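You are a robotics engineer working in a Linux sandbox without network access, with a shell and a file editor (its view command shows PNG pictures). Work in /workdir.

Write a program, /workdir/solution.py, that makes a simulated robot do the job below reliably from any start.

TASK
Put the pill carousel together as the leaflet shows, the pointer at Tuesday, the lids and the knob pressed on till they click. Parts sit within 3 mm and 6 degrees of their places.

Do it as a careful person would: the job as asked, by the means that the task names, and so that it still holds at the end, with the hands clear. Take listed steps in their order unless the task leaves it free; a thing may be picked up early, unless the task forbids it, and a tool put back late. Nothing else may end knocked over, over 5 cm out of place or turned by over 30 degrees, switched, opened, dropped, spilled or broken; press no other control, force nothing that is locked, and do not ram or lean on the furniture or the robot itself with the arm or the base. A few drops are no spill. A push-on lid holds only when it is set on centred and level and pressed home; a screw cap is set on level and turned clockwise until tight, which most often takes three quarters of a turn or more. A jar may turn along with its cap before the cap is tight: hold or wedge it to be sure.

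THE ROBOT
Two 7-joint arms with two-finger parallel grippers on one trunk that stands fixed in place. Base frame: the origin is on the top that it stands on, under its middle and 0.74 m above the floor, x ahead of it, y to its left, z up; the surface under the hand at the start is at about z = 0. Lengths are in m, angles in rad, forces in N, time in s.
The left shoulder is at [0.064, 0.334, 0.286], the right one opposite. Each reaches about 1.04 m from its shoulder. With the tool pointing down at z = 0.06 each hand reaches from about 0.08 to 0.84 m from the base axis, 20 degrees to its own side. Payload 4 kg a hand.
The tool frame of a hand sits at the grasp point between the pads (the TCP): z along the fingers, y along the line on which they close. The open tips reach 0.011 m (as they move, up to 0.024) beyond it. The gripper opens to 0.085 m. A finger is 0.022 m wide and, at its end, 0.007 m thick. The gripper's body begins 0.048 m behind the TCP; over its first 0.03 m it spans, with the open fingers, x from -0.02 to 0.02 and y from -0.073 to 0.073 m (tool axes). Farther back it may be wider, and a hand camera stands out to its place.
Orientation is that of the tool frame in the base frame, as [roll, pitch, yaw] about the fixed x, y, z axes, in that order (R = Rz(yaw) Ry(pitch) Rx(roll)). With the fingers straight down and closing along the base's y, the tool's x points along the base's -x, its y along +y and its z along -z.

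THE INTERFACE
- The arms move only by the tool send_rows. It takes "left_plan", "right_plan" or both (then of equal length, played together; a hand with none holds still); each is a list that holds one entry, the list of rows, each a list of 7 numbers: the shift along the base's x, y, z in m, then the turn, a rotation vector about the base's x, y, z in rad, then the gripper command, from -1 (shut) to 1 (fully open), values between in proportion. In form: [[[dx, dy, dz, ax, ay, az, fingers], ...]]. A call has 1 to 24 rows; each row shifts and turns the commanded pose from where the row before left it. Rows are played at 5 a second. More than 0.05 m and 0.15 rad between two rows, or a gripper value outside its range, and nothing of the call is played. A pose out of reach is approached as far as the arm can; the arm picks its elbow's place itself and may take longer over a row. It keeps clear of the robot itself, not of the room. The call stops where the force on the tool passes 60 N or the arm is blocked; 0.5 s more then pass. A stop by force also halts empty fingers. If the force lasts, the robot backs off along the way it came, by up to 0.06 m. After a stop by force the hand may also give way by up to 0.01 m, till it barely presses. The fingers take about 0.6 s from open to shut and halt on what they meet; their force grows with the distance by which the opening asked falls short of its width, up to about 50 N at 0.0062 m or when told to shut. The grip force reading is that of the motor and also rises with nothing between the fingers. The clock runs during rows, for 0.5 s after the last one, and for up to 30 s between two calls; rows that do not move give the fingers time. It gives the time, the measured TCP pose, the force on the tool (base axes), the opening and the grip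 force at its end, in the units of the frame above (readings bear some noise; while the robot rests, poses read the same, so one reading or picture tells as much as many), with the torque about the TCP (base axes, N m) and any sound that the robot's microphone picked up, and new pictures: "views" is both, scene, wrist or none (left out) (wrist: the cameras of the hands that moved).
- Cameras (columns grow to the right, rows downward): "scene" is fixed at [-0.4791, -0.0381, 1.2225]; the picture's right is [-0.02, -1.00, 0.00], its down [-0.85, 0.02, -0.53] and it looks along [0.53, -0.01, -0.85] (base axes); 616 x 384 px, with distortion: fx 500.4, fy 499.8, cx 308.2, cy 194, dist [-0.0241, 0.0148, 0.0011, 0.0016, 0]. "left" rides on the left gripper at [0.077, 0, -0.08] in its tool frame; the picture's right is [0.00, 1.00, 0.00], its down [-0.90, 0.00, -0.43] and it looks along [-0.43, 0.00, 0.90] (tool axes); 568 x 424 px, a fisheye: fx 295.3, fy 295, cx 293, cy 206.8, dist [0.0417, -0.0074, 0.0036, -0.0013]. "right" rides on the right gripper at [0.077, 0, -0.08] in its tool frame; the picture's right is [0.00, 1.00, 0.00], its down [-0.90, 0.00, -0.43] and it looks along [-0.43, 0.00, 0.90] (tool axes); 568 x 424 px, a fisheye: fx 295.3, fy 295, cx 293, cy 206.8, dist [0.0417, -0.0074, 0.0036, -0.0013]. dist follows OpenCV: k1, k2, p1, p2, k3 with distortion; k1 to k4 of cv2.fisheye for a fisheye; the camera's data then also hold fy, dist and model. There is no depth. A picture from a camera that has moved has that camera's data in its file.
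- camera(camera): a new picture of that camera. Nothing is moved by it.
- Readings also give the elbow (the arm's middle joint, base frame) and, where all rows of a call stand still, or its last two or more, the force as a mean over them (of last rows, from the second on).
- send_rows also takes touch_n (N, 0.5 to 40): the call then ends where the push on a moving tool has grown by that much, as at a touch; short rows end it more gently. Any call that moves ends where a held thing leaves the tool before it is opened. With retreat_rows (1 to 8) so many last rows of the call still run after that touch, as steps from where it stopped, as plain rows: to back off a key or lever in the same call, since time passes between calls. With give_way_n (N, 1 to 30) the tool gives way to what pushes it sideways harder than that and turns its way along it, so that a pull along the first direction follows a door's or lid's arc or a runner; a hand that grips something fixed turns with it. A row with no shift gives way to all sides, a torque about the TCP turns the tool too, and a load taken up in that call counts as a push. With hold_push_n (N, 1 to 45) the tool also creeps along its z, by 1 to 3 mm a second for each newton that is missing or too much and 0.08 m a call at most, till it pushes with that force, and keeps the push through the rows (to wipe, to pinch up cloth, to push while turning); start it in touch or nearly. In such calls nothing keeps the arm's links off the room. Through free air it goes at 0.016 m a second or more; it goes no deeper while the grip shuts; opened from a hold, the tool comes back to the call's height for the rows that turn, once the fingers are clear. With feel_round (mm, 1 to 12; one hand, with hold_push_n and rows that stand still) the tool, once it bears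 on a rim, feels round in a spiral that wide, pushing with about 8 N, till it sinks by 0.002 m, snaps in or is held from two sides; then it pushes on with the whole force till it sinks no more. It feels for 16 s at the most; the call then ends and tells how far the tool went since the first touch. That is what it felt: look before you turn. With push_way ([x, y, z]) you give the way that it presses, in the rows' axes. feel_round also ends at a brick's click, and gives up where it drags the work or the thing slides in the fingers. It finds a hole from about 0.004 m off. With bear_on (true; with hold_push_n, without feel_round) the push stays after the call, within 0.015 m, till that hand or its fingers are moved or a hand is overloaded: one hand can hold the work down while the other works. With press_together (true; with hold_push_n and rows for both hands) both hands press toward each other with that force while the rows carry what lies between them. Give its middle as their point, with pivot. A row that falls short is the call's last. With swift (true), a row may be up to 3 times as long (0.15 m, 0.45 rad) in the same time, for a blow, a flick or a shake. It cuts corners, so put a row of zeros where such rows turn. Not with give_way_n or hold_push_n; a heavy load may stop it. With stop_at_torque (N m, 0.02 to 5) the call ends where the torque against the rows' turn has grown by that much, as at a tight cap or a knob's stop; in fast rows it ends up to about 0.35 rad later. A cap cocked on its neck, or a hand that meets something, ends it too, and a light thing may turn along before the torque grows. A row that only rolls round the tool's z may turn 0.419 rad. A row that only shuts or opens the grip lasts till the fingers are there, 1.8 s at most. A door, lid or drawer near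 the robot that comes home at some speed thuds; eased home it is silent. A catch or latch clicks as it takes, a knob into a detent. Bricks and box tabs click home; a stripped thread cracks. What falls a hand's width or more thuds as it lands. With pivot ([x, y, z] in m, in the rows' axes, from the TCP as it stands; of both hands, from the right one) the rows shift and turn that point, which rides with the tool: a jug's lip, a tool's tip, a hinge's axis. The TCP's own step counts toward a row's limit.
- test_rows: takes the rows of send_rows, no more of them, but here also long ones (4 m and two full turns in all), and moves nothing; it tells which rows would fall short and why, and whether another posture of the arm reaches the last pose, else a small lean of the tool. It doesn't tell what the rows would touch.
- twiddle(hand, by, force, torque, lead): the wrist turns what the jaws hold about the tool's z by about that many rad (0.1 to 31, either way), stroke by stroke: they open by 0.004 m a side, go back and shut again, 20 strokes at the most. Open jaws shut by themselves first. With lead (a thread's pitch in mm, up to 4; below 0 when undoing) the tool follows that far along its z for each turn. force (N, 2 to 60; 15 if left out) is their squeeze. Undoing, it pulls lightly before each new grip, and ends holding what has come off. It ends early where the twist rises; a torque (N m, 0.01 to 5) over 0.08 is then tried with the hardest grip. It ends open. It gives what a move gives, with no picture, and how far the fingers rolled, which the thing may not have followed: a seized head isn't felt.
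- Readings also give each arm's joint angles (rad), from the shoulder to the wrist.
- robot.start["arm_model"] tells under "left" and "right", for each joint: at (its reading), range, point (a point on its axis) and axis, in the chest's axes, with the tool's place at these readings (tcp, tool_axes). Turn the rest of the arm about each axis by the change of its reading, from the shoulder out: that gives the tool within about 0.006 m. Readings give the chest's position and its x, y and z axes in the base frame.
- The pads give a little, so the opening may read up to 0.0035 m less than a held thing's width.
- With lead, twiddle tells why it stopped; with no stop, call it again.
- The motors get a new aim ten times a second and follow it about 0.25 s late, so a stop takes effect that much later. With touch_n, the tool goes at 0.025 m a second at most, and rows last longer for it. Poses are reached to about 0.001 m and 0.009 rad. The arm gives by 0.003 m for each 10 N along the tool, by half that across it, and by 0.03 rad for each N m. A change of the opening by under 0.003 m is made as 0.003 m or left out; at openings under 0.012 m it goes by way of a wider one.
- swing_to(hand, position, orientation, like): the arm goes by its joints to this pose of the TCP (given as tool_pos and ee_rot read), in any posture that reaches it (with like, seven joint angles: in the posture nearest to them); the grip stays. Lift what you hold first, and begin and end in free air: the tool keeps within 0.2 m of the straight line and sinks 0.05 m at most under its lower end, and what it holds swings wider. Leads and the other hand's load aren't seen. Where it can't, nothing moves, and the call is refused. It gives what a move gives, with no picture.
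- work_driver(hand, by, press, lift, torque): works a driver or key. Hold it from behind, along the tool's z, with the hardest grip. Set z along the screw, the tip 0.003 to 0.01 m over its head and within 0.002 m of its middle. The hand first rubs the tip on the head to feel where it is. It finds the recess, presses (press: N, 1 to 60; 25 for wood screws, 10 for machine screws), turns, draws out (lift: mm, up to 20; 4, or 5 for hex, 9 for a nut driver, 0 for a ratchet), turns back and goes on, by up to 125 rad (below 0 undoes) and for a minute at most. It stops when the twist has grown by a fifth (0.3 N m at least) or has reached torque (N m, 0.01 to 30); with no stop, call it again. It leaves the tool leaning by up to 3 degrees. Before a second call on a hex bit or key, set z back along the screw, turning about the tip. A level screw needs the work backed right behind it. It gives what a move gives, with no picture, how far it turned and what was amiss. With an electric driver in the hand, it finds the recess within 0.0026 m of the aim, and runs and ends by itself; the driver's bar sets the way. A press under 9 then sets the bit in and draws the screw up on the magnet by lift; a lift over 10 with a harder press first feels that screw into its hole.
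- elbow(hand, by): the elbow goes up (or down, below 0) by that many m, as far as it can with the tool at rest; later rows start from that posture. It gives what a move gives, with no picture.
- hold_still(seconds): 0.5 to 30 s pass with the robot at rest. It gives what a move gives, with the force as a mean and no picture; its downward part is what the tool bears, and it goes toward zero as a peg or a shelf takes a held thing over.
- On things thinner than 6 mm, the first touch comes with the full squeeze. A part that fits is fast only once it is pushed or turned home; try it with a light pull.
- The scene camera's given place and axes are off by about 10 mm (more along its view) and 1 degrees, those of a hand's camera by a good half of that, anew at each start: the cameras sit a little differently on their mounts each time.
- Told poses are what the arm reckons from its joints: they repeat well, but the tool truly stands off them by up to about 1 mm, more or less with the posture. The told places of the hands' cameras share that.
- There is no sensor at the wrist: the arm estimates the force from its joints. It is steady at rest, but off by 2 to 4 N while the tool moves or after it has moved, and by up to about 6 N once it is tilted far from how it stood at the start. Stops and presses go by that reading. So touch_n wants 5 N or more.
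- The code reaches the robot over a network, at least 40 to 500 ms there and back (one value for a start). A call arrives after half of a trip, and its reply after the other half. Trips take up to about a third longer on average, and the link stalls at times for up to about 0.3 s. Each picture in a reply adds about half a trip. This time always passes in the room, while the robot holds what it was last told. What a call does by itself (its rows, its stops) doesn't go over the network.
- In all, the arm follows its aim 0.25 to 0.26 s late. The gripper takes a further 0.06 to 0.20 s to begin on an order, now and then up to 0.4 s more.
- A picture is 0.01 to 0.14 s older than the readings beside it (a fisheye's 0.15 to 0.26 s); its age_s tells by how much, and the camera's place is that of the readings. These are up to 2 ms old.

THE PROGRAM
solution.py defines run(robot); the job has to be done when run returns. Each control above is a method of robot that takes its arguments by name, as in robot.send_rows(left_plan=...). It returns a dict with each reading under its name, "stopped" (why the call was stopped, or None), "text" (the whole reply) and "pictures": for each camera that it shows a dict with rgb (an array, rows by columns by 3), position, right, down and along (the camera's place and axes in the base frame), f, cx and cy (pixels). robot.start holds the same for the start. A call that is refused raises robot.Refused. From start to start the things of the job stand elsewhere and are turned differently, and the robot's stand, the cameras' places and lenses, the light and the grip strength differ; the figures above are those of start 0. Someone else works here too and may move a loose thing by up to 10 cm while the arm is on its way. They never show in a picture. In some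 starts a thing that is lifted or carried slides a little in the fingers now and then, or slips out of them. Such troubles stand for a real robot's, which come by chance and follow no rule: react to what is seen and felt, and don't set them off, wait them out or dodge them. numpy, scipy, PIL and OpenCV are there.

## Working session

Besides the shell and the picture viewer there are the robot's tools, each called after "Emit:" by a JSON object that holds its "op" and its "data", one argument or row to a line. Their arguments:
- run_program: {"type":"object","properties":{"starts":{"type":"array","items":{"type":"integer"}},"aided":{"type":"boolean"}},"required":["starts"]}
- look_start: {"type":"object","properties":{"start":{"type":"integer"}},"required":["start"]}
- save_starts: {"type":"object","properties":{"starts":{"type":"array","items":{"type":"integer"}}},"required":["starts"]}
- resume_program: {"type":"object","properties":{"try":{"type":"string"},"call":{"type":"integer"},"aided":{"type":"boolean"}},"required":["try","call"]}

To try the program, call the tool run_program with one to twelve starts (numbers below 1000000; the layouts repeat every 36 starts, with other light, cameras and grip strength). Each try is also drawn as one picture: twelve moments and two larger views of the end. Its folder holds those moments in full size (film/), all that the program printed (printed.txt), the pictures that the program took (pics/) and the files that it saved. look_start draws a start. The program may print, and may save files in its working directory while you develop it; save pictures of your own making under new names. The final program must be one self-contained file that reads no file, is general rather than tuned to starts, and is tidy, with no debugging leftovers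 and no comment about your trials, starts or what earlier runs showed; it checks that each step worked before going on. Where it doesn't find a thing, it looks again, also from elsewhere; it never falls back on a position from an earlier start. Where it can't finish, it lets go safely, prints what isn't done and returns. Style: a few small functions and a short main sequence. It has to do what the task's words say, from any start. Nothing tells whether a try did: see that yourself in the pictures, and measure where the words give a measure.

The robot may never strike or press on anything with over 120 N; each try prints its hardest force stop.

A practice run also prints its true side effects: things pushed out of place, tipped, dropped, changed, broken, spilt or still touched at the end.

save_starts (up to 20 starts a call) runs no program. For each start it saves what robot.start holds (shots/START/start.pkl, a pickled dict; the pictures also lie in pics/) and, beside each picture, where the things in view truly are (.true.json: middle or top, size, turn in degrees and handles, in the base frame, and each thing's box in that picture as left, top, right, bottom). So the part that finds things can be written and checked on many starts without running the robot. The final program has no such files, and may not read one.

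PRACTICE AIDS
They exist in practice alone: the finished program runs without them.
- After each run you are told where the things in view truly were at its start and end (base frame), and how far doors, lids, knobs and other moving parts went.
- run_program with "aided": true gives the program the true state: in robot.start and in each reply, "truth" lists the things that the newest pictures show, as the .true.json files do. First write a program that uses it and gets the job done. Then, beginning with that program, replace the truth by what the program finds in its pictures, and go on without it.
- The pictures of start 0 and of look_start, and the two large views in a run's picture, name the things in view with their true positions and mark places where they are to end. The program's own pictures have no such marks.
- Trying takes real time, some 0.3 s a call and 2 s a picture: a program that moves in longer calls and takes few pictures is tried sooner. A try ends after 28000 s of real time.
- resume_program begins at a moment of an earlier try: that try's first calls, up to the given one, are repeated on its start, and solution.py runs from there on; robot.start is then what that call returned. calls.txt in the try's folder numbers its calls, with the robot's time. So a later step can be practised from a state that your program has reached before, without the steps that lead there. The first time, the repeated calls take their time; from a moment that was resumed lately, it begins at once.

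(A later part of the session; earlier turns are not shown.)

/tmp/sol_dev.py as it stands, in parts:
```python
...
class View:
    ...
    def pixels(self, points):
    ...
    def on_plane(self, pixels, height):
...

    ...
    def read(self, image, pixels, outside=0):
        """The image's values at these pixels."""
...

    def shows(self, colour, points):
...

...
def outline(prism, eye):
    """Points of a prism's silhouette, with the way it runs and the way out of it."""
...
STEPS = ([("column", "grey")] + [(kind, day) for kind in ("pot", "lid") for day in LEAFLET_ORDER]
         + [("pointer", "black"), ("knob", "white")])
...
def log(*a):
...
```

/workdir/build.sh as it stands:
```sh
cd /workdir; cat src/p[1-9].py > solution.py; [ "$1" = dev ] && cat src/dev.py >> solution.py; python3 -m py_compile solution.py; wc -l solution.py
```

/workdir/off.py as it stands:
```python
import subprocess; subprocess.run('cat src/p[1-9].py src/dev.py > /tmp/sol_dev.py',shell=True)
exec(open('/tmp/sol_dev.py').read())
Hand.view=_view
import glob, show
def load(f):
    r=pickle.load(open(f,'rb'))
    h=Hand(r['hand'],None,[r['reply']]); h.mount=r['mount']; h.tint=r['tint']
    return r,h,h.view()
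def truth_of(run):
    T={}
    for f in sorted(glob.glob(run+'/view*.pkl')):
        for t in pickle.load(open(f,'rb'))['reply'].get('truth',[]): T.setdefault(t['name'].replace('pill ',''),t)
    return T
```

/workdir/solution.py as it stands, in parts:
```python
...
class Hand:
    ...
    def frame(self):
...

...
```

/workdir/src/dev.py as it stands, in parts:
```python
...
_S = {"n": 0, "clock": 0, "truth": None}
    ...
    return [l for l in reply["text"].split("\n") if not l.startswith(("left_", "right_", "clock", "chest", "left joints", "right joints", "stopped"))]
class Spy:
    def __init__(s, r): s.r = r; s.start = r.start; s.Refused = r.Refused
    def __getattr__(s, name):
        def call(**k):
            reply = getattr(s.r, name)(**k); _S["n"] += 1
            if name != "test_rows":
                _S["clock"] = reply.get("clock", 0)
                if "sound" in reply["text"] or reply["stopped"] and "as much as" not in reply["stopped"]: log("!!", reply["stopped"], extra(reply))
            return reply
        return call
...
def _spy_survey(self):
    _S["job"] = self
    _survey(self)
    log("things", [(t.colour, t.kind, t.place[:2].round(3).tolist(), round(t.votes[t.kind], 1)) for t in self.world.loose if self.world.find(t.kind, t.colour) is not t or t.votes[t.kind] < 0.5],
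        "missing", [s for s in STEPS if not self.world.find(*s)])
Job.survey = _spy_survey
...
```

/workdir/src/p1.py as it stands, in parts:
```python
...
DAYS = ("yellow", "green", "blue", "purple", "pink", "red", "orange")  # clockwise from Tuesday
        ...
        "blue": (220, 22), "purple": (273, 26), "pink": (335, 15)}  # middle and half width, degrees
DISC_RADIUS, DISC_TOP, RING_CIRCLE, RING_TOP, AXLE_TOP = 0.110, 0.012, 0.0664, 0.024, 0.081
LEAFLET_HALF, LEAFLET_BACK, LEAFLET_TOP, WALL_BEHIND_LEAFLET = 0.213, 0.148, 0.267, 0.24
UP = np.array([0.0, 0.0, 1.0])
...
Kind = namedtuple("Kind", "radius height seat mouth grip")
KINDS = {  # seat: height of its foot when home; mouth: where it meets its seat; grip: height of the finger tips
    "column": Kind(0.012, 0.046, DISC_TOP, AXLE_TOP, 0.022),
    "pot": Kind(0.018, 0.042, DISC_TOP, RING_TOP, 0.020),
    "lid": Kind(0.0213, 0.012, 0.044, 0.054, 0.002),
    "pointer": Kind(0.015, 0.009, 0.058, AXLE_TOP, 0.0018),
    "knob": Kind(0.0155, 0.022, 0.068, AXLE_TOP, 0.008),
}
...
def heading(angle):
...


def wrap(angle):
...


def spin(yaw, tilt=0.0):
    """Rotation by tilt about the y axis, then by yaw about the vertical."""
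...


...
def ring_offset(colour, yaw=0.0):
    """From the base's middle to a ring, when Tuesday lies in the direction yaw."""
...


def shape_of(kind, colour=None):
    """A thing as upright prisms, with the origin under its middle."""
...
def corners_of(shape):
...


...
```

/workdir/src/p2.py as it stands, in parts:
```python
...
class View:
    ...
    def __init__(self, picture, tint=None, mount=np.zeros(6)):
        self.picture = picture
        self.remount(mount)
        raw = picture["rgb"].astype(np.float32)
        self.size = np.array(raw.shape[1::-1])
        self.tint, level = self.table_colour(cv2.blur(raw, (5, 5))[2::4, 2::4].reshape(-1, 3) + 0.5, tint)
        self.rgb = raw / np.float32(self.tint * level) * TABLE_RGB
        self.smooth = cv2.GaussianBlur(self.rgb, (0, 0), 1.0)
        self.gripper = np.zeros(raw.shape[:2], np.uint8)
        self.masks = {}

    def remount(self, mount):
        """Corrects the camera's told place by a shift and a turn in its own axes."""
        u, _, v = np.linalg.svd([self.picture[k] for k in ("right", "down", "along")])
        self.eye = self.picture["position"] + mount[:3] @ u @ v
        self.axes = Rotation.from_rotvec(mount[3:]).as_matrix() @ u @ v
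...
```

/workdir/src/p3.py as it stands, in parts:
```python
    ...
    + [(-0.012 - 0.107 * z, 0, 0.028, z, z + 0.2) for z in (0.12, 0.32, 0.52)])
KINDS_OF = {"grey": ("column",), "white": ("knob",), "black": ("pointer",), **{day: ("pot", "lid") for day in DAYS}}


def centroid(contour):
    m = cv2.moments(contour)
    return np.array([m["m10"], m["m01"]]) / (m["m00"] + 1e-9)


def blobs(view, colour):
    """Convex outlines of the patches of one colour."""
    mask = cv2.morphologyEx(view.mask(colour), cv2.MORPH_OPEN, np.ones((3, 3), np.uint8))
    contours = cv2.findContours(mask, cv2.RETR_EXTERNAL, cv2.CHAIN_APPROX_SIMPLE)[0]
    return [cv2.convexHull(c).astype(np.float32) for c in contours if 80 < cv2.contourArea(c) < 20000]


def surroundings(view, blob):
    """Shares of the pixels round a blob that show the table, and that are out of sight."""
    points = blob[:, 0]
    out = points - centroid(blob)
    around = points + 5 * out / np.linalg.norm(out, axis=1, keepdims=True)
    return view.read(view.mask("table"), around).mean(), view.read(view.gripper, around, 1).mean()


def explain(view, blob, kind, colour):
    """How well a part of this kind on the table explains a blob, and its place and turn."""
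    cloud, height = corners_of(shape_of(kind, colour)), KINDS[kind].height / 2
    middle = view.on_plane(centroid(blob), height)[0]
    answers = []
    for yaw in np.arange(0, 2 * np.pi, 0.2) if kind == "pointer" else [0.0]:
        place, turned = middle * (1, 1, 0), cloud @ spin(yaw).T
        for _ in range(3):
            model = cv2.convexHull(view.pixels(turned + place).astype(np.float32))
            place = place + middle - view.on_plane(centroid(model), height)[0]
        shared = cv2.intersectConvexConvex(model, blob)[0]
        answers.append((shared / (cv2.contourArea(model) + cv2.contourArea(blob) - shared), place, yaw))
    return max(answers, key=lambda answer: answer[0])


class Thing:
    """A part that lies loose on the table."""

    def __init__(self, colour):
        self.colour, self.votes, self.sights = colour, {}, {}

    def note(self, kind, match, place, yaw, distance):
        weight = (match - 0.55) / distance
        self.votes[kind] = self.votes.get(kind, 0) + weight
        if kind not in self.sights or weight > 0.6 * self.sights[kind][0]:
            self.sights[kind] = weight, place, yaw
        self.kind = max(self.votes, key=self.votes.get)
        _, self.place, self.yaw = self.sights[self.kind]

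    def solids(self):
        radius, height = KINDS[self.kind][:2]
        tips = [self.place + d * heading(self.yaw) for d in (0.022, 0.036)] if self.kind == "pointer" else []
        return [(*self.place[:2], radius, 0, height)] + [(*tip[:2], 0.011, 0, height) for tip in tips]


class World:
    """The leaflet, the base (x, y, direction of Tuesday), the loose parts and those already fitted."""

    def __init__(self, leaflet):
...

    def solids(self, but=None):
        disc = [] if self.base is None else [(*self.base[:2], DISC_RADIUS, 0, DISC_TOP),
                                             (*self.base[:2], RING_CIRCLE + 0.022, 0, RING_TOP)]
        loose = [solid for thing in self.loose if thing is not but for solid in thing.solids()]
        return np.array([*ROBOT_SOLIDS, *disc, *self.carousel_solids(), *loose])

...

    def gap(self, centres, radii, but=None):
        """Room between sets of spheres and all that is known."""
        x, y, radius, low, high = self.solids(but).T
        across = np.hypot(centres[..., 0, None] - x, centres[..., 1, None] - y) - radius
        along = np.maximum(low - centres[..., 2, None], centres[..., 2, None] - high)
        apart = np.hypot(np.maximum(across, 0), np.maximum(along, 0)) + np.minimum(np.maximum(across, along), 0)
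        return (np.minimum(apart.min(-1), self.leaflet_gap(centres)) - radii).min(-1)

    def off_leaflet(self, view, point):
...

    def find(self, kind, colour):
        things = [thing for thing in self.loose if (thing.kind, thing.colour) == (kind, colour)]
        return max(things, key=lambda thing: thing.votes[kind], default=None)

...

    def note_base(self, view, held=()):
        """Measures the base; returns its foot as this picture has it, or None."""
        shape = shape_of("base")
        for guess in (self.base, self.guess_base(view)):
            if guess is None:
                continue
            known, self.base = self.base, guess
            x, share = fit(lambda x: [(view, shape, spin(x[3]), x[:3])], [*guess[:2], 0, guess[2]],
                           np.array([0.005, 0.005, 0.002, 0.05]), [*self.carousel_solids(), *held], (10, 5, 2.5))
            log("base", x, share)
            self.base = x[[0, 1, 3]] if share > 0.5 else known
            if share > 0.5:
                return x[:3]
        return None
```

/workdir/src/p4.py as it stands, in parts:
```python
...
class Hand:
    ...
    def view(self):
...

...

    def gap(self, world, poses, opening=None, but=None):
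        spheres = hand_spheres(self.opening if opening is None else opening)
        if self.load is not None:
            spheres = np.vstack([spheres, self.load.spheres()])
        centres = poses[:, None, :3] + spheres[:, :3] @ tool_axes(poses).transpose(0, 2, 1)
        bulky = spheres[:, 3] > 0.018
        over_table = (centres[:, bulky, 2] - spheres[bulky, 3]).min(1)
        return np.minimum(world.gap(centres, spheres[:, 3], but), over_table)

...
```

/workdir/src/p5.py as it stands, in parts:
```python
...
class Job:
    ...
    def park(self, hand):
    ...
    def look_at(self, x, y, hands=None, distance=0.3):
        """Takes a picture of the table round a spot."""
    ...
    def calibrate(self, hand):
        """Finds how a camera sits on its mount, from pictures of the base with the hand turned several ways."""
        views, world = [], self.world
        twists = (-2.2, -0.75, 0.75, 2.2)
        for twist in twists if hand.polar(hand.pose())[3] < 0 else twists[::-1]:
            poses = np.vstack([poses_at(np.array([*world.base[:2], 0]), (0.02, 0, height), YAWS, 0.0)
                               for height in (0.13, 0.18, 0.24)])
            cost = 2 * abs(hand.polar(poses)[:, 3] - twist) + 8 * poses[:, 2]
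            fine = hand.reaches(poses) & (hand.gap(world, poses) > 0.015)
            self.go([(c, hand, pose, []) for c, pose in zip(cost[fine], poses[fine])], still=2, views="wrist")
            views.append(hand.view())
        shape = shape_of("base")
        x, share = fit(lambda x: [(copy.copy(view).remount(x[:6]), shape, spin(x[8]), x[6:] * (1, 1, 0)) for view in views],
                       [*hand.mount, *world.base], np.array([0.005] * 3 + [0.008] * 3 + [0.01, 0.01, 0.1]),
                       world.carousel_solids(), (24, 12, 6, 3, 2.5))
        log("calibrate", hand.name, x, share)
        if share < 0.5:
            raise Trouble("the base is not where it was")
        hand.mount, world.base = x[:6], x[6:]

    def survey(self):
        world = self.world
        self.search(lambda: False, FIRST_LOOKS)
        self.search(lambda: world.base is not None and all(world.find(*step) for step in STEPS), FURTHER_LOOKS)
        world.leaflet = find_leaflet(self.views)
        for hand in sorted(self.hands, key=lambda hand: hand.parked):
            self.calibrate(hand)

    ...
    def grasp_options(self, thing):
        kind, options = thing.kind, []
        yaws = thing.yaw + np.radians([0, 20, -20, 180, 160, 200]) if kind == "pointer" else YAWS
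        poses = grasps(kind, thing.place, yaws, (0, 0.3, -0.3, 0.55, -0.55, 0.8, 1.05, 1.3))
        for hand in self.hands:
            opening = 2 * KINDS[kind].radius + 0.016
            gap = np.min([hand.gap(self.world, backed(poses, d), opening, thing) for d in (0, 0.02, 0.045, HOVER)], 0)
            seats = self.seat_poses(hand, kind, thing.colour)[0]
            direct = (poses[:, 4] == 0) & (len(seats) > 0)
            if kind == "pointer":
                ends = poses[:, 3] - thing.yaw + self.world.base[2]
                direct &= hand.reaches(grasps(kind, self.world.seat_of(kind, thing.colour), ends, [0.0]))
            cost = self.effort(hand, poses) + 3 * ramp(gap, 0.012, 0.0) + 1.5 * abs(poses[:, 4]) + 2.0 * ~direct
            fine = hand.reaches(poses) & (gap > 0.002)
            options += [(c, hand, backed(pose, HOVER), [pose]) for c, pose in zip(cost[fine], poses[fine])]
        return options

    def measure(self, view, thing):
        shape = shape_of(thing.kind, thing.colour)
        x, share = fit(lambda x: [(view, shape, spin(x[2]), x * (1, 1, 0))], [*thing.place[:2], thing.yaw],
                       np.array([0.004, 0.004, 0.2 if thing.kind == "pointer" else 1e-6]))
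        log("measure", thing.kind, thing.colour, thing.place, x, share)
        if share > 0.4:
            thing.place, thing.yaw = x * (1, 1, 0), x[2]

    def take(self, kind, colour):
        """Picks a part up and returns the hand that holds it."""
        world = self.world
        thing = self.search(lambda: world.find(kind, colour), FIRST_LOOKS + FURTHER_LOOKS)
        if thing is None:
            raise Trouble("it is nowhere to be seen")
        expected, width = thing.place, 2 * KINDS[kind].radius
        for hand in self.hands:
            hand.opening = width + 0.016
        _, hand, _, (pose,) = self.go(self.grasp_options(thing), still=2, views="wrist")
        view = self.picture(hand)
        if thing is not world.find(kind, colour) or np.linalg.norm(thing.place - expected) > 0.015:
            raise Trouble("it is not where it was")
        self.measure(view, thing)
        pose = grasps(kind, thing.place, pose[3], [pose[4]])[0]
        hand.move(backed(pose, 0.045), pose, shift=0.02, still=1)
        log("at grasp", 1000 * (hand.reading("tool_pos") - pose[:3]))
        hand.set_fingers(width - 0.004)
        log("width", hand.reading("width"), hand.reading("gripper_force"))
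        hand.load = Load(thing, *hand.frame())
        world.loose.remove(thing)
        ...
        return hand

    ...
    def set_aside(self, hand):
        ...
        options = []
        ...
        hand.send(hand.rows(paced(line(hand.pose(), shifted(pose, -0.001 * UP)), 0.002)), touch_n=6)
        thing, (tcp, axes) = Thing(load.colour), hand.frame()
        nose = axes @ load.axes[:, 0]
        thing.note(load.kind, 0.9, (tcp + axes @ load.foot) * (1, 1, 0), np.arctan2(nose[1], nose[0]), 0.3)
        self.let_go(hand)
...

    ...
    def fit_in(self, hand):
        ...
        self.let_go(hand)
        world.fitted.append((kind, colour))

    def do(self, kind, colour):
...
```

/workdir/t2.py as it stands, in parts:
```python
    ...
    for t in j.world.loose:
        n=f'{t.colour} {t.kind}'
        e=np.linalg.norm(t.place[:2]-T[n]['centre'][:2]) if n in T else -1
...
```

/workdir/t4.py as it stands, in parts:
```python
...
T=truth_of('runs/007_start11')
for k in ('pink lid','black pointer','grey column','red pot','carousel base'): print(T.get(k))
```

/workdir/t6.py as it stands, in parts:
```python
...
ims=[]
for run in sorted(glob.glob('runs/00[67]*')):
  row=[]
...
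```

View /workdir/v/a.png

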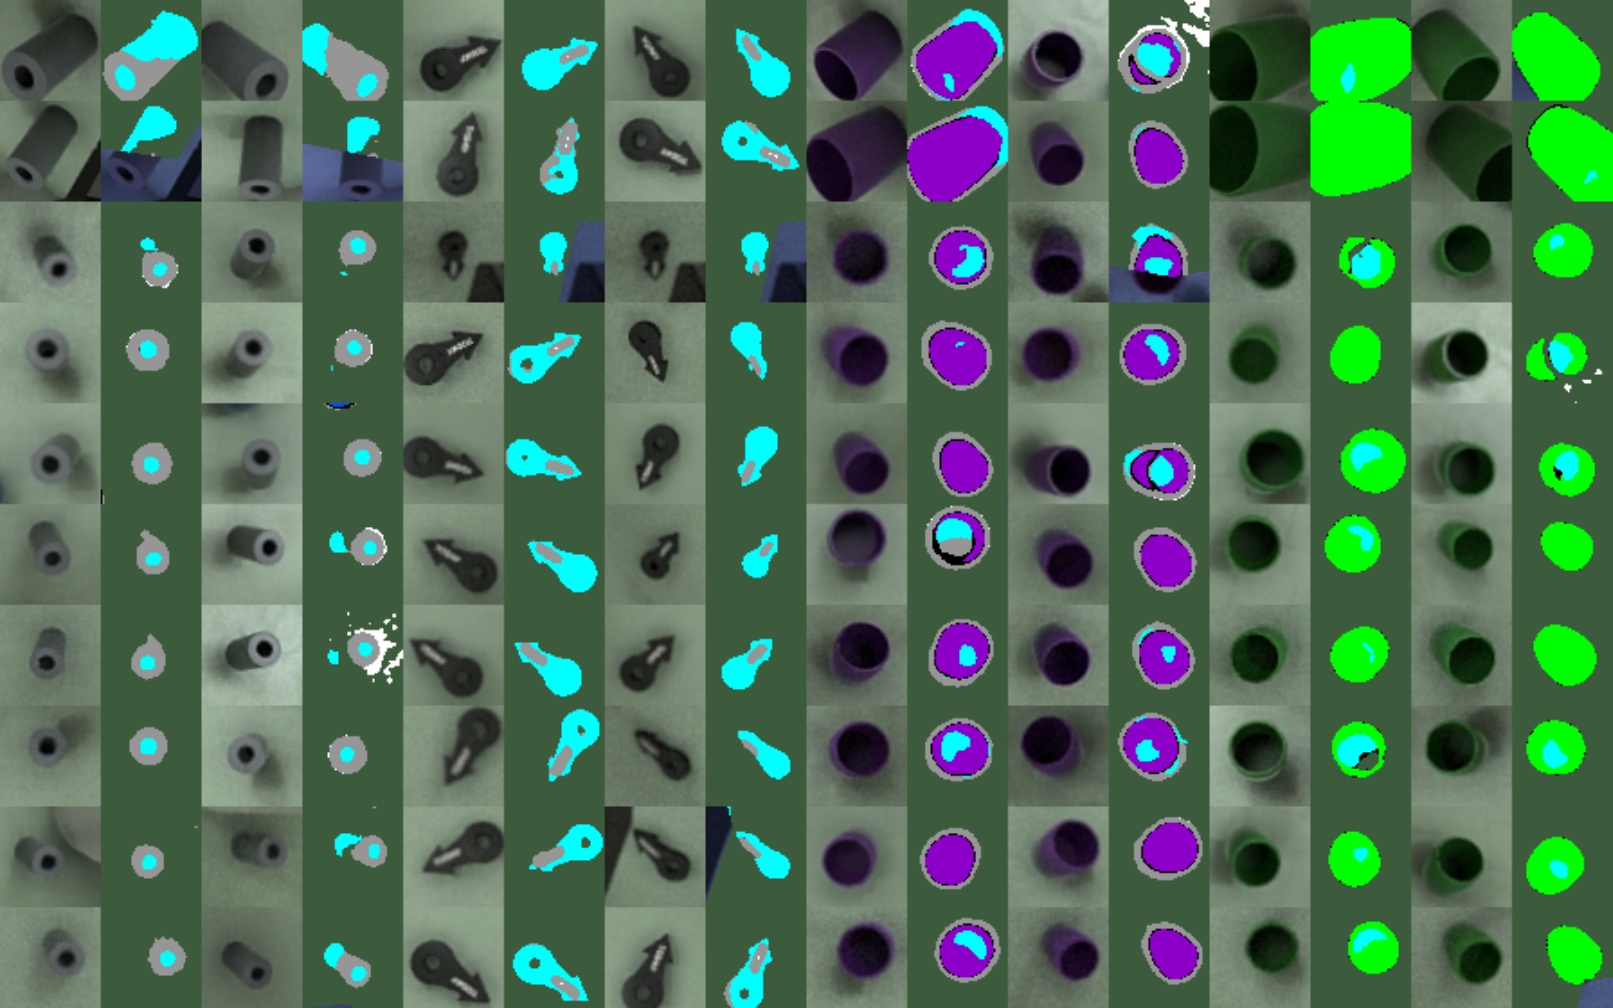

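```bash
cd /workdir && python3 - <<'EOF'
import pickle,glob
for f in sorted(glob.glob('runs/006_start5/view*.pkl')):
    r=pickle.load(open(f,'rb'))['reply']; print(f[-8:],r['clock'],[t['centre'] for t in r['truth'] if 'base' in t['name']],r['left_tool_pos'],r['right_tool_pos'])
EOF
python3 - <<'EOF'
import re
s=open('/workdir/src/p3.py').read()
a=s.index('KINDS_OF ='); b=s.index('class Thing:')
s=s[:a]+'''

def centroid(contour):
    m = cv2.moments(contour)
    return np.array([m["m10"], m["m01"]]) / (m["m00"] + 1e-9)


def patches(view):
    """The patches that stand out from the table: the parts that each could be, and its convex outline."""
    def cleaned(mask):
        return cv2.morphologyEx(mask.astype(np.uint8), cv2.MORPH_OPEN, np.ones((3, 3), np.uint8))

    white = cleaned(view.mask("white") & (view.smooth.min(2) > 0.85))
    free = cleaned(view.mask("table") + view.gripper == 0) > white
    labels = np.max([cleaned(view.mask(day)) * (i + 1) for i, day in enumerate(DAYS)], 0)
    for _ in range(10):
        labels = np.where(free & (labels == 0), cv2.dilate(labels, None), labels)
    groups = [(labels == i + 1, [("pot", day), ("lid", day)]) for i, day in enumerate(DAYS)]
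    groups += [(white, [("knob", "white")]), (free & (labels == 0), [("column", "grey"), ("pointer", "black")])]
    for mask, parts in groups:
        for contour in cv2.findContours(mask.astype(np.uint8), cv2.RETR_EXTERNAL, cv2.CHAIN_APPROX_SIMPLE)[0]:
            if 80 < cv2.contourArea(contour) < 20000:
                yield parts, cv2.convexHull(contour).astype(np.float32)


def shade_of(view, patch):
    """How bright a patch is against the table round it; None unless it lies on the table in full view."""
    filled = cv2.fillConvexPoly(np.zeros_like(view.gripper), patch.astype(np.int32), 1)
    around = cv2.dilate(filled, None, iterations=6) > cv2.dilate(filled, None, iterations=2)
    table, inside = around & (view.mask("table") > 0), cv2.erode(filled, None, iterations=2) > 0
    cut_off = (patch < 2).any() or (patch > view.size - 3).any() or view.gripper[around].mean() > 0.1
    if cut_off or table.sum() < 0.45 * around.sum() or not inside.any():
        return None
    return np.median(view.smooth[inside].max(1)) / np.median(view.smooth[table].max(1))


def explain(view, patch, shade, kind, colour):
    """How well this part, standing on the table, explains a patch; and its place and turn."""
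    cloud, height = corners_of(shape_of(kind, colour)), KINDS[kind].height / 2
    middle = view.on_plane(centroid(patch), height)[0]
    guesses = [(0.0, cloud)]
    if kind == "pointer":
        guesses = [(yaw, cloud @ spin(yaw).T) for yaw in np.arange(0, 2 * np.pi, 0.2)]
    if kind == "column":  # its side takes on the table's colour
        guesses.append((0.0, cloud[cloud[:, 2] > 0]))
    answers = []
    for yaw, points in guesses:
        place = middle * (1, 1, 0)
        for _ in range(4):
            model = cv2.convexHull(view.pixels(points + place).astype(np.float32))
            place = place + middle - view.on_plane(centroid(model), height)[0]
        shared = cv2.intersectConvexConvex(model, patch)[0]
        answers.append((shared / (cv2.contourArea(model) + cv2.contourArea(patch) - shared), place, yaw))
    overlap, place, yaw = max(answers, key=lambda answer: answer[0])
    odd = np.log(shade / SHADES[colour] / (0.56 if kind == "pot" else 1)) / (0.15 if kind in ("lid", "knob") else 0.3)
    return overlap - 0.05 * odd ** 2, place, yaw, kind, colour


'''+s[b:]
a=s.index('class Thing:'); b=s.index('    def solids(self):\n        radius, height = KINDS[self.kind]')
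s=s[:a]+'''class Thing:
    """A part that lies loose on the table."""

    def __init__(self):
        self.votes, self.sights = {}, {}

    def note(self, weight, place, yaw, *part):
        self.votes[part] = self.votes.get(part, 0) + weight
        if part not in self.sights or weight > 0.6 * self.sights[part][0]:
            self.sights[part] = weight, place, yaw
        self.part = self.kind, self.colour = max(self.votes, key=self.votes.get)
        _, self.place, self.yaw = self.sights[self.part]

'''+s[b:]
a=s.index('    def find(self, kind, colour):'); b=s.index('    def note_base(self')
s=s[:a]+'''    def find(self, part):
        things = [thing for thing in self.loose if thing.part == part]
        return max(things, key=lambda thing: thing.votes[part], default=None)

    def note_parts(self, view):
        """Notes the parts in a picture, and forgets those whose places show bare table."""
        seen = []
        for parts, patch in patches(view):
            spot = view.on_plane(centroid(patch), 0.01)[0]
            distance = np.linalg.norm(spot - view.eye)
            shade = distance < 0.6 and self.off_leaflet(view, spot) and shade_of(view, patch)
            if not shade:
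                continue
            match, place, *rest = max((explain(view, patch, shade, *part) for part in parts), key=lambda a: a[0])
            if match > 0.55 and self.gap(place[None] + 0.005 * UP, 0, self.loose) > 0:
                same = [t for t in self.loose if t.part in parts and np.linalg.norm(t.place - place) < 0.028]
                seen.append(same[0] if same else Thing())
                seen[-1].note((match - 0.5) / distance ** 2, place, *rest)
        self.loose = seen + [thing for thing in self.loose if thing not in seen and not thing.gone(view)]

    def guess_base(self, view):
        """The rough place and turn of the base, from its white rim and its coloured rings; or None."""
        grid = np.stack(np.meshgrid(np.arange(0.08, 0.56, 0.008), np.arange(-0.3, 0.36, 0.008), DISC_TOP), -1)
        grid, out = grid.reshape(-1, 1, 3), heading(np.arange(24) * np.pi / 12)
        votes = (view.shows("white", grid + 0.102 * out) & view.shows("table", grid + 0.122 * out)).sum(1)
        middle, yaws = grid[votes == votes.max()].mean((0, 1)), np.radians(np.arange(0, 360, 3))
        walls = np.vstack([radius * out + 0.01 * UP for radius in (0.018, 0.021)])
        hits = sum(view.shows(day, middle + ring_offset(day, yaws)[:, None] + walls).mean(1) for day in DAYS)
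        return np.array([*middle[:2], yaws[hits.argmax()]]) if votes.max() >= 10 and hits.max() > 0.7 else None

'''+s[b:]
s=s.replace('''        return [(*self.place[:2], radius, 0, height)] + [(*tip[:2], 0.011, 0, height) for tip in tips]
''','''        return [(*self.place[:2], radius, 0, height)] + [(*tip[:2], 0.011, 0, height) for tip in tips]

    def gone(self, view):
        spots = self.place + 0.009 * heading(np.arange(8) * np.pi / 4) + KINDS[self.kind].height * UP
        return np.linalg.norm(self.place - view.eye) < 0.55 and view.shows("table", spots).all()
''')
s=s.replace('def solids(self, but=None):','def solids(self, but=()):').replace('if thing is not but for','if thing not in but for').replace('def gap(self, centres, radii, but=None):','def gap(self, centres, radii, but=()):')
open('/workdir/src/p3.py','w').write(s)
s=open('/workdir/src/p1.py').read()
s=s.replace('DISC_RADIUS, DISC_TOP,','''SHADES = {"red": 1.12, "orange": 1.28, "yellow": 1.35, "green": 0.82, "blue": 1.01, "purple": 0.82, "pink": 1.25,
          "grey": 0.68, "black": 0.35, "white": 1.4}  # brightness of a level face against the table's
DISC_RADIUS, DISC_TOP,''',1).replace('Kind(0.0155, 0.022,','Kind(0.0155, 0.026,')
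open('/workdir/src/p1.py','w').write(s)
s=open('/workdir/src/p4.py').read()
s=s.replace('opening=None, but=None','opening=None, but=()')
open('/workdir/src/p4.py','w').write(s)
EOF
cd /workdir; cat > t7.py <<'EOF'
exec(open('off.py').read())
import sys
errs=[]
for run in sorted(glob.glob(sys.argv[1] if len(sys.argv)>1 else 'runs/00[67]*')):
    fs=sorted(glob.glob(run+'/view*.pkl')); w=None; t0=time.time(); gb=[]
    for i,f in enumerate(fs[:11]):
        r,h,v=load(f)
        if i<2: continue
        if w is None: w=World(r['leaflet'])
        T={t['name'].replace('pill ',''):t for t in r['reply'].get('truth',[])}
        g=w.guess_base(v); b=T.get('carousel base')
        if g is not None and b: gb.append((round(1000*np.linalg.norm(g[:2]-b['centre'][:2])),round(np.degrees(wrap(g[2]-np.radians(b['yaw']-90))))))
        if w.base is None: w.base=g
        w.note_parts(v)
        if i in (6,10):
            T=truth_of(run); bad=[]
            for t in w.loose:
                n=f'{t.colour} {t.kind}'; e=np.linalg.norm(t.place[:2]-T[n]['centre'][:2]) if n in T else -1
                if e>.015 or w.find(t.part) is not t: bad.append((n,t.place[:2].round(2).tolist(),round(float(t.votes[t.part]),1),round(float(e),3)))
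                elif e>0: errs.append(e)
            print(run[5:],i,'missing',[s for s in STEPS if not w.find(s)],'bad',bad, 'minvote',min((round(float(w.find(s).votes[s]),1),s) for s in STEPS if w.find(s)))
    print('    base',gb,round(time.time()-t0,1))
print(np.percentile(errs,[50,90,100]))
EOF
python3 t7.py
```

```text
000l.pkl 0.0 [[0.3, 0.02, 0.04]] [0.3686, 0.0763, 0.3286] [0.4869, -0.2408, 0.2656]
000r.pkl 0.0 [[0.3, 0.02, 0.04]] [0.3686, 0.0763, 0.3286] [0.4869, -0.2408, 0.2656]
004l.pkl 6.4 [[0.3, 0.02, 0.04]] [0.3368, 0.0453, 0.286] [0.2899, -0.5234, 0.3105]
006l.pkl 9.4 [[0.3, 0.02, 0.04]] [0.4354, 0.3875, 0.2864] [0.2899, -0.5234, 0.3104]
008l.pkl 12.0 [[0.3, 0.02, 0.04]] [0.2215, 0.2216, 0.286] [0.2898, -0.5234, 0.3104]
012r.pkl 17.4 [[0.3, 0.02, 0.04]] [0.2897, 0.5227, 0.3102] [0.4045, -0.3572, 0.2866]
014r.pkl 20.4 [[0.3, 0.02, 0.04]] [0.2897, 0.5227, 0.3102] [0.2013, -0.2116, 0.2866]
018l.pkl 26.3 [[0.3, 0.02, 0.04]] [0.1413, 0.5206, 0.2861] [0.2895, -0.5237, 0.3096]
022r.pkl 30.7 [[0.3, 0.02, 0.04]] [0.289, 0.5224, 0.3104] [0.1435, -0.5147, 0.2868]
025r.pkl 37.1 [[0.3, 0.02, 0.04]] [0.2889, 0.5224, 0.3104] [0.0706, 0.1402, 0.287]
029l.pkl 47.2 [[0.3, 0.02, 0.04]] [0.0707, -0.1404, 0.2861] [0.2893, -0.523, 0.3093]
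031l.pkl 51.1 [[0.235, 0.051, 0.04]] [0.3348, 0.0162, 0.1298] [0.2895, -0.5229, 0.3093]
033l.pkl 54.9 [[0.235, 0.051, 0.04]] [0.3142, 0.0359, 0.1301] [0.2895, -0.5229, 0.3093]
035l.pkl 58.2 [[0.235, 0.051, 0.04]] [0.2947, 0.0206, 0.1299] [0.2895, -0.5229, 0.3093]
037l.pkl 61.9 [[0.235, 0.051, 0.04]] [0.3094, -0.0029, 0.1306] [0.2895, -0.5229, 0.3093]
006_start5 6 missing [] bad [('white knob', [0.35, -0.28], 1.4, -1.0), ('black pointer', [0.46, -0.4], 2.5, 0.022)] minvote (1.1, ('pot', 'green'))
006_start5 10 missing [] bad [('grey column', [0.27, -0.62], 0.5, 0.79), ('green pot', [0.39, 0.19], 2.1, 0.016), ('white knob', [0.35, -0.28], 1.4, -1.0), ('black pointer', [0.46, -0.4], 2.5, 0.022)] minvote (2.1, ('pot', 'green'))
    base [(9, 0), (12, 0), (9, 0), (16, 3), (4, 0), (9, 0)] 1.2
006_start7 6 missing [] bad [('black pointer', [0.4, -0.38], 3.2, 0.016), ('yellow pot', [-0.15, 0.33], 0.6, 0.377), ('grey column', [-0.11, 0.28], 0.4, 0.251), ('grey column', [-0.07, 0.24], 0.6, 0.215), ('grey column', [-0.14, 0.28], 0.6, 0.284), ('grey column', [-0.07, 0.22], 1.0, 0.214)] minvote (2.0, ('pot', 'red'))
006_start7 10 missing [] bad [('yellow pot', [-0.26, 0.09], 0.4, 0.569), ('grey column', [-0.1, 0.09], 1.0, 0.289), ('grey column', [-0.21, 0.07], 1.2, 0.396), ('grey column', [-0.18, 0.0], 0.3, 0.404), ('grey column', [-0.22, 0.03], 0.4, 0.419), ('grey column', [-0.33, 0.06], 0.3, 0.506), ('grey column', [-0.08, 0.04], 0.4, 0.307), ('grey column', [-0.14, 0.03], 0.9, 0.355), ('grey column', [-0.22, 0.0], 1.1, 0.434), ('grey column', [0.33, -0.69], 0.3, 0.956), ('grey column', [0.38, -0.7], 0.3, 0.97), ('black pointer', [0.4, -0.38], 3.2, 0.016), ('yellow pot', [-0.15, 0.33], 0.6, 0.377), ('grey column', [-0.11, 0.28], 0.4, 0.251), ('grey column', [-0.07, 0.24], 0.6, 0.215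), ('grey column', [-0.14, 0.28], 0.6, 0.284), ('grey column', [-0.07, 0.22], 1.0, 0.214)] minvote (2.0, ('pot', 'red'))
    base [(2, 0), (14, 6), (14, 0), (5, -3), (4, 3), (5, 0), (12, 0)] 1.5
007_start0 6 missing [('pot', 'yellow'), ('lid', 'green'), ('pointer', 'black')] bad [('grey column', [0.1, -0.49], 0.5, 0.558), ('white knob', [0.32, -0.39], 0.5, -1.0)] minvote (1.2, ('lid', 'pink'))
    base [(5, -1), (9, -4), (6, -1), (1, -1), (10, -1), (6, -1)] 1.2
007_start1 6 missing [] bad [('black pointer', [0.46, -0.28], 1.6, 0.022)] minvote (1.6, ('pointer', 'black'))
007_start1 10 missing [] bad [('grey column', [0.32, -0.61], 1.0, 0.832), ('black pointer', [0.46, -0.28], 1.6, 0.022)] minvote (1.6, ('pointer', 'black'))
    base [(5, 1), (2, -8), (5, -2), (5, 1), (10, -8), (12, 7), (11, -2), (5, 1)] 1.3
007_start11 6 missing [] bad [('black pointer', [0.45, -0.31], 1.4, 0.024), ('yellow pot', [-0.15, 0.34], 0.5, 0.653), ('grey column', [0.04, 0.38], 0.3, 0.42)] minvote (1.4, ('pointer', 'black'))
007_start11 10 missing [] bad [('yellow pot', [-0.25, -0.04], 0.3, 0.897), ('grey column', [-0.18, -0.07], 0.7, 0.689), ('grey column', [-0.22, 0.03], 0.5, 0.689), ('yellow pot', [0.09, 0.7], 0.9, 0.479), ('yellow pot', [0.25, 0.84], 0.9, 0.452), ('yellow pot', [0.33, 0.82], 0.4, 0.4), ('grey column', [0.17, 0.68], 0.8, 0.52), ('grey column', [0.31, 0.77], 0.4, 0.55), ('black pointer', [0.45, -0.31], 1.4, 0.024), ('yellow pot', [-0.15, 0.34], 0.5, 0.653), ('grey column', [0.04, 0.38], 0.3, 0.42)] minvote (1.4, ('pointer', 'black'))
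    base [(6, 0), (12, 0), (3, 0), (14, 0), (10, -6), (8, -3)] 1.4
007_start14 6 missing [] bad [('black pointer', [0.52, -0.36], 1.4, 0.02), ('grey column', [-0.15, 0.31], 0.2, 0.387), ('grey column', [-0.11, 0.28], 0.4, 0.348), ('grey column', [-0.08, 0.25], 1.0, 0.323), ('pink pot', [0.6, 0.3], 3.2, 0.016)] minvote (1.4, ('pointer', 'black'))
007_start14 10 missing [] bad [('green lid', [0.34, -0.42], 4.9, 0.015), ('grey column', [-0.15, 0.14], 0.9, 0.425), ('grey column', [-0.22, 0.14], 0.6, 0.492), ('grey column', [-0.3, 0.05], 0.4, 0.596), ('yellow pot', [-0.14, 0.57], 0.4, 0.463), ('grey column', [-0.06, 0.49], 0.3, 0.342), ('grey column', [0.11, 0.75], 0.3, 0.451), ('black pointer', [0.52, -0.36], 1.4, 0.02), ('grey column', [-0.15, 0.31], 0.2, 0.387), ('grey column', [-0.11, 0.28], 0.4, 0.348), ('grey column', [-0.08, 0.25], 1.0, 0.323), ('pink pot', [0.6, 0.3], 3.2, 0.016)] minvote (1.4, ('pointer', 'black'))
    base [(5, 0), (16, 0), (7, 0), (8, 0), (8, -3)] 1.6
007_start2 6 missing [('lid', 'pink')] bad [('black pointer', [0.49, -0.35], 1.5, 0.015)] minvote (1.5, ('pointer', 'black'))
007_start2 10 missing [] bad [('black pointer', [0.49, -0.35], 1.5, 0.015)] minvote (1.5, ('pointer', 'black'))
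    base [(11, -2), (5, -2), (12, 1), (12, -2), (3, -2)] 1.1
007_start20 6 missing [('pot', 'red'), ('pot', 'blue')] bad [('black pointer', [0.52, -0.28], 1.5, 0.028), ('yellow pot', [-0.15, 0.37], 0.7, 0.354), ('grey column', [-0.18, 0.38], 0.4, 0.614), ('green pot', [0.36, 0.4], 1.8, 0.023), ('grey column', [0.44, 0.39], 0.7, 0.041)] minvote (1.5, ('pointer', 'black'))
007_start20 10 missing [('pot', 'red')] bad [('grey column', [-0.11, -0.02], 0.6, 0.656), ('yellow pot', [0.2, 0.38], 7.8, 0.016), ('green pot', [0.36, 0.39], 3.7, 0.016), ('grey column', [0.31, -0.57], 0.4, 0.93), ('black pointer', [0.52, -0.28], 1.5, 0.028), ('yellow pot', [-0.15, 0.37], 0.7, 0.354), ('grey column', [-0.18, 0.38], 0.4, 0.614), ('grey column', [0.44, 0.39], 0.7, 0.041)] minvote (1.5, ('pointer', 'black'))
    base [(16, -2), (6, 1), (8, -2), (24, -2), (10, 1), (10, 1)] 1.4
007_start27 6 missing [] bad [('grey column', [-0.16, -0.3], 0.3, 0.678), ('black pointer', [0.47, -0.21], 1.5, 0.024)] minvote (1.5, ('pointer', 'black'))
007_start27 10 missing [] bad [('grey column', [-0.17, -0.12], 0.5, 0.536), ('grey column', [-0.15, -0.07], 0.4, 0.482), ('grey column', [-0.18, -0.04], 0.4, 0.479), ('grey column', [-0.22, 0.03], 0.5, 0.457), ('grey column', [-0.16, -0.3], 0.3, 0.678), ('black pointer', [0.47, -0.21], 1.5, 0.024)] minvote (1.5, ('pointer', 'black'))
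    base [(8, 1), (5, 1), (12, 1), (21, 1), (8, 1), (5, 7)] 1.3
007_start3 6 missing [] bad [('green pot', [0.38, 0.17], 0.8, 0.021), ('pink pot', [0.31, 0.17], 5.6, 0.021), ('white knob', [0.26, -0.31], 1.1, -1.0), ('black pointer', [0.45, -0.31], 2.2, 0.027), ('grey column', [-0.13, 0.28], 0.4, 0.339), ('red pot', [0.2, 0.4], 2.1, 0.018)] minvote (0.8, ('pot', 'green'))
007_start3 10 missing [] bad [('grey column', [-0.2, 0.14], 0.5, 0.424), ('grey column', [-0.29, 0.1], 0.2, 0.529), ('grey column', [0.08, 0.64], 0.6, 0.399), ('grey column', [0.13, 0.64], 1.2, 0.383), ('grey column', [0.23, 0.65], 0.4, 0.385), ('green pot', [0.38, 0.17], 0.8, 0.021), ('pink pot', [0.31, 0.17], 5.6, 0.021), ('white knob', [0.26, -0.31], 1.1, -1.0), ('black pointer', [0.45, -0.31], 2.2, 0.027), ('grey column', [-0.13, 0.28], 0.4, 0.339)] minvote (0.8, ('pot', 'green'))
    base [(16, 4), (9, -2), (14, -2), (21, 4), (4, 1), (4, -2)] 1.3
[0.007  0.0117 0.015 ]
```

```bash
cd /workdir && python3 - <<'EOF'
s=open('/workdir/src/p3.py').read()
a=s.index('    for mask, parts in groups:'); b=s.index('def shade_of')
s=s[:a]+'''    taken = np.zeros_like(view.gripper)
    for mask, parts in groups:
        for contour in cv2.findContours(np.uint8(mask > taken), cv2.RETR_EXTERNAL, cv2.CHAIN_APPROX_SIMPLE)[0]:
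            if 80 < cv2.contourArea(contour) < 20000:
                hull = cv2.convexHull(contour)
                if len(parts) == 2 and cv2.contourArea(contour) > 0.5 * cv2.contourArea(hull):
                    cv2.fillConvexPoly(taken, hull, 1)
                yield parts, hull.astype(np.float32)


'''+s[b:]
s=s.replace('''around & (view.mask("table") > 0), cv2''','''around & view.table, cv2''')
open('/workdir/src/p3.py','w').write(s)
s=open('/workdir/src/p2.py').read()
s=s.replace('''        self.masks = {}
''','''        self.masks = {}
        _, regions, stats, _ = cv2.connectedComponentsWithStats(cv2.erode(self.mask("table"), None, iterations=3))
        wide = np.r_[False, stats[1:, cv2.CC_STAT_AREA] > 8000]
        self.table = cv2.dilate(np.uint8(wide[regions]), None, iterations=4) & self.mask("table") > 0
        self.masks = {}
''')
open('/workdir/src/p2.py','w').write(s)
EOF
sed -i 's/if e>.015 or/if e>.03 or/' t7.py; python3 t7.py | grep -v base
```

```text
006_start5 6 missing [] bad [('white knob', [0.35, -0.28], 1.4, -1.0)] minvote (1.1, ('pot', 'green'))
006_start5 10 missing [] bad [('white knob', [0.35, -0.28], 1.4, -1.0)] minvote (2.1, ('pot', 'green'))
006_start7 6 missing [] bad [('grey column', [-0.08, -0.28], 1.1, 0.567), ('grey column', [-0.11, 0.28], 0.4, 0.251), ('grey column', [-0.07, 0.24], 0.5, 0.215)] minvote (2.0, ('pot', 'red'))
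006_start7 10 missing [] bad [('grey column', [-0.08, -0.28], 1.1, 0.567), ('grey column', [-0.11, 0.28], 0.4, 0.251), ('grey column', [-0.07, 0.24], 0.5, 0.215)] minvote (2.0, ('pot', 'red'))
007_start0 6 missing [('pot', 'yellow'), ('lid', 'green'), ('pointer', 'black')] bad [('white knob', [0.32, -0.39], 0.5, -1.0)] minvote (1.2, ('lid', 'pink'))
007_start1 6 missing [] bad [] minvote (1.6, ('pointer', 'black'))
007_start1 10 missing [] bad [] minvote (1.6, ('pointer', 'black'))
007_start11 6 missing [] bad [('grey column', [0.04, 0.38], 0.3, 0.42)] minvote (1.4, ('pointer', 'black'))
007_start11 10 missing [] bad [('grey column', [-0.18, -0.07], 0.7, 0.689), ('grey column', [-0.22, 0.03], 0.4, 0.689), ('yellow pot', [0.09, 0.7], 0.9, 0.479), ('grey column', [0.04, 0.38], 0.3, 0.42)] minvote (1.4, ('pointer', 'black'))
007_start14 6 missing [] bad [] minvote (1.4, ('pointer', 'black'))
007_start14 10 missing [] bad [] minvote (1.4, ('pointer', 'black'))
007_start2 6 missing [('lid', 'pink')] bad [] minvote (1.5, ('pointer', 'black'))
007_start2 10 missing [] bad [] minvote (1.5, ('pointer', 'black'))
007_start20 6 missing [('pot', 'red'), ('pot', 'blue')] bad [('grey column', [0.44, 0.39], 0.7, 0.041)] minvote (1.5, ('pointer', 'black'))
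007_start20 10 missing [('pot', 'red')] bad [('grey column', [0.44, 0.39], 0.7, 0.041)] minvote (1.5, ('pointer', 'black'))
007_start27 6 missing [] bad [] minvote (1.5, ('pointer', 'black'))
007_start27 10 missing [] bad [('grey column', [-0.17, -0.12], 0.5, 0.536)] minvote (1.5, ('pointer', 'black'))
007_start3 6 missing [] bad [('white knob', [0.26, -0.31], 1.1, -1.0)] minvote (0.8, ('pot', 'green'))
007_start3 10 missing [] bad [('white knob', [0.26, -0.31], 1.1, -1.0)] minvote (0.8, ('pot', 'green'))
[0.0074 0.0155 0.028 ]
```

```bash
cd /workdir && python3 - <<'EOF'
s=open('/workdir/src/p3.py').read()
s=s.replace('''                same = [t for t in self.loose if t.part in parts and np.linalg.norm(t.place - place) < 0.028]
''','''                same = [t for t in self.loose + seen
                        if np.linalg.norm(t.place - place) < (0.045 if t.part == tuple(rest[1:]) else 0.022)]
''').replace("self.loose = seen + [","self.loose = list(dict.fromkeys(seen)) + [")
s=s.replace('''        self.loose = list(dict.fromkeys(seen)) + [thing for thing in self.loose if thing not in seen and not thing.gone(view)]
''','''        self.loose = list(dict.fromkeys(seen + [thing for thing in self.loose if not thing.gone(view)]))
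        return seen
''')
open('/workdir/src/p3.py','w').write(s)
s=open('/workdir/src/p5.py').read()
s=s.replace('world.find(*step)','world.find(step)').replace('world.find(kind, colour)','world.find((kind, colour))').replace('opening, thing) for d','opening, [thing]) for d')
s=s.replace('thing, (tcp, axes) = Thing(load.colour), hand.frame()','thing, (tcp, axes) = Thing(), hand.frame()')
s=s.replace('thing.note(load.kind, 0.9, (tcp + axes @ load.foot) * (1, 1, 0), np.arctan2(nose[1], nose[0]), 0.3)','thing.note(10, (tcp + axes @ load.foot) * (1, 1, 0), np.arctan2(nose[1], nose[0]), load.kind, load.colour)')
s=s.replace('''            views.append(hand.view())
''','''            views.append(hand.view())
            guess = world.guess_base(views[-1])
            if guess is not None and np.linalg.norm(guess[:2] - world.base[:2]) > 0.025:
                world.base, views = guess, views[-1:]
''')
open('/workdir/src/p5.py','w').write(s)
s=open('/workdir/src/dev.py').read()
s=s.replace('round(t.votes[t.kind], 1)) for t in self.world.loose if self.world.find(t.kind, t.colour) is not t or t.votes[t.kind] < 0.5]','round(t.votes[t.part], 1)) for t in self.world.loose if self.world.find(t.part) is not t or t.votes[t.part] < 0.5]').replace('self.world.find(*s)','self.world.find(s)')
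s=s.replace('''                _S["clock"] = reply.get("clock", 0)
''','''                _S["clock"] = reply.get("clock", 0)
                if reply.get("truth"): _S["truth"] = {t["name"].replace("pill ", ""): t for t in reply["truth"]}
''')
s=s.replace('''class Spy:''','''def tr(kind, colour):
    t = (_S["truth"] or {}).get(f"{colour} {kind}")
    return t and (t["centre"], t["foot_top_z"], t["yaw"], t["tilt"])
class Spy:''')
open('/workdir/src/dev.py','w').write(s)
EOF
sed -i 's/log("measure", thing.kind, thing.colour, thing.place, x, share)/log("measure", thing.kind, thing.colour, thing.place, x, share, tr(*thing.part))/; s/        world.fitted.append((kind, colour))/        world.fitted.append((kind, colour)); log("seat", seat, tr(kind, colour))/' src/p5.py
sh build.sh dev; python3 t7.py | grep -v base | cut -c1-150 | grep ' 10 '; cat >> solution.py <<'EOF'

STEPS_ALL = STEPS
def _run(robot):
    job = Job(robot)
    job.survey()
    for step in [STEPS[0], STEPS[1], STEPS[2], STEPS[8], STEPS[9], STEPS[-2], STEPS[-1]]:
        log("=====", *step)
        job.do(*step)
    job.look_at(*job.world.base[:2])
    for hand in job.hands:
        job.park(hand)
EOF
```

```text
1022 solution.py
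006_start5 10 missing [] bad [] minvote (2.1, ('pot', 'green'))
006_start7 10 missing [] bad [('grey column', [-0.08, -0.28], 1.1, 0.567), ('grey column', [-0.11, 0.28], 0.4, 0.251), ('grey column', [-0.07, 0.24], 
007_start1 10 missing [] bad [] minvote (1.6, ('pointer', 'black'))
007_start11 10 missing [] bad [('grey column', [-0.18, -0.07], 0.7, 0.689), ('grey column', [-0.22, 0.03], 0.4, 0.689), ('yellow pot', [0.09, 0.7], 0.
007_start14 10 missing [] bad [] minvote (1.4, ('pointer', 'black'))
007_start2 10 missing [] bad [] minvote (1.5, ('pointer', 'black'))
007_start20 10 missing [('pot', 'red')] bad [] minvote (1.5, ('pointer', 'black'))
007_start27 10 missing [] bad [('grey column', [-0.17, -0.12], 0.5, 0.536)] minvote (1.5, ('pointer', 'black'))
007_start3 10 missing [] bad [] minvote (0.8, ('pot', 'green'))
```

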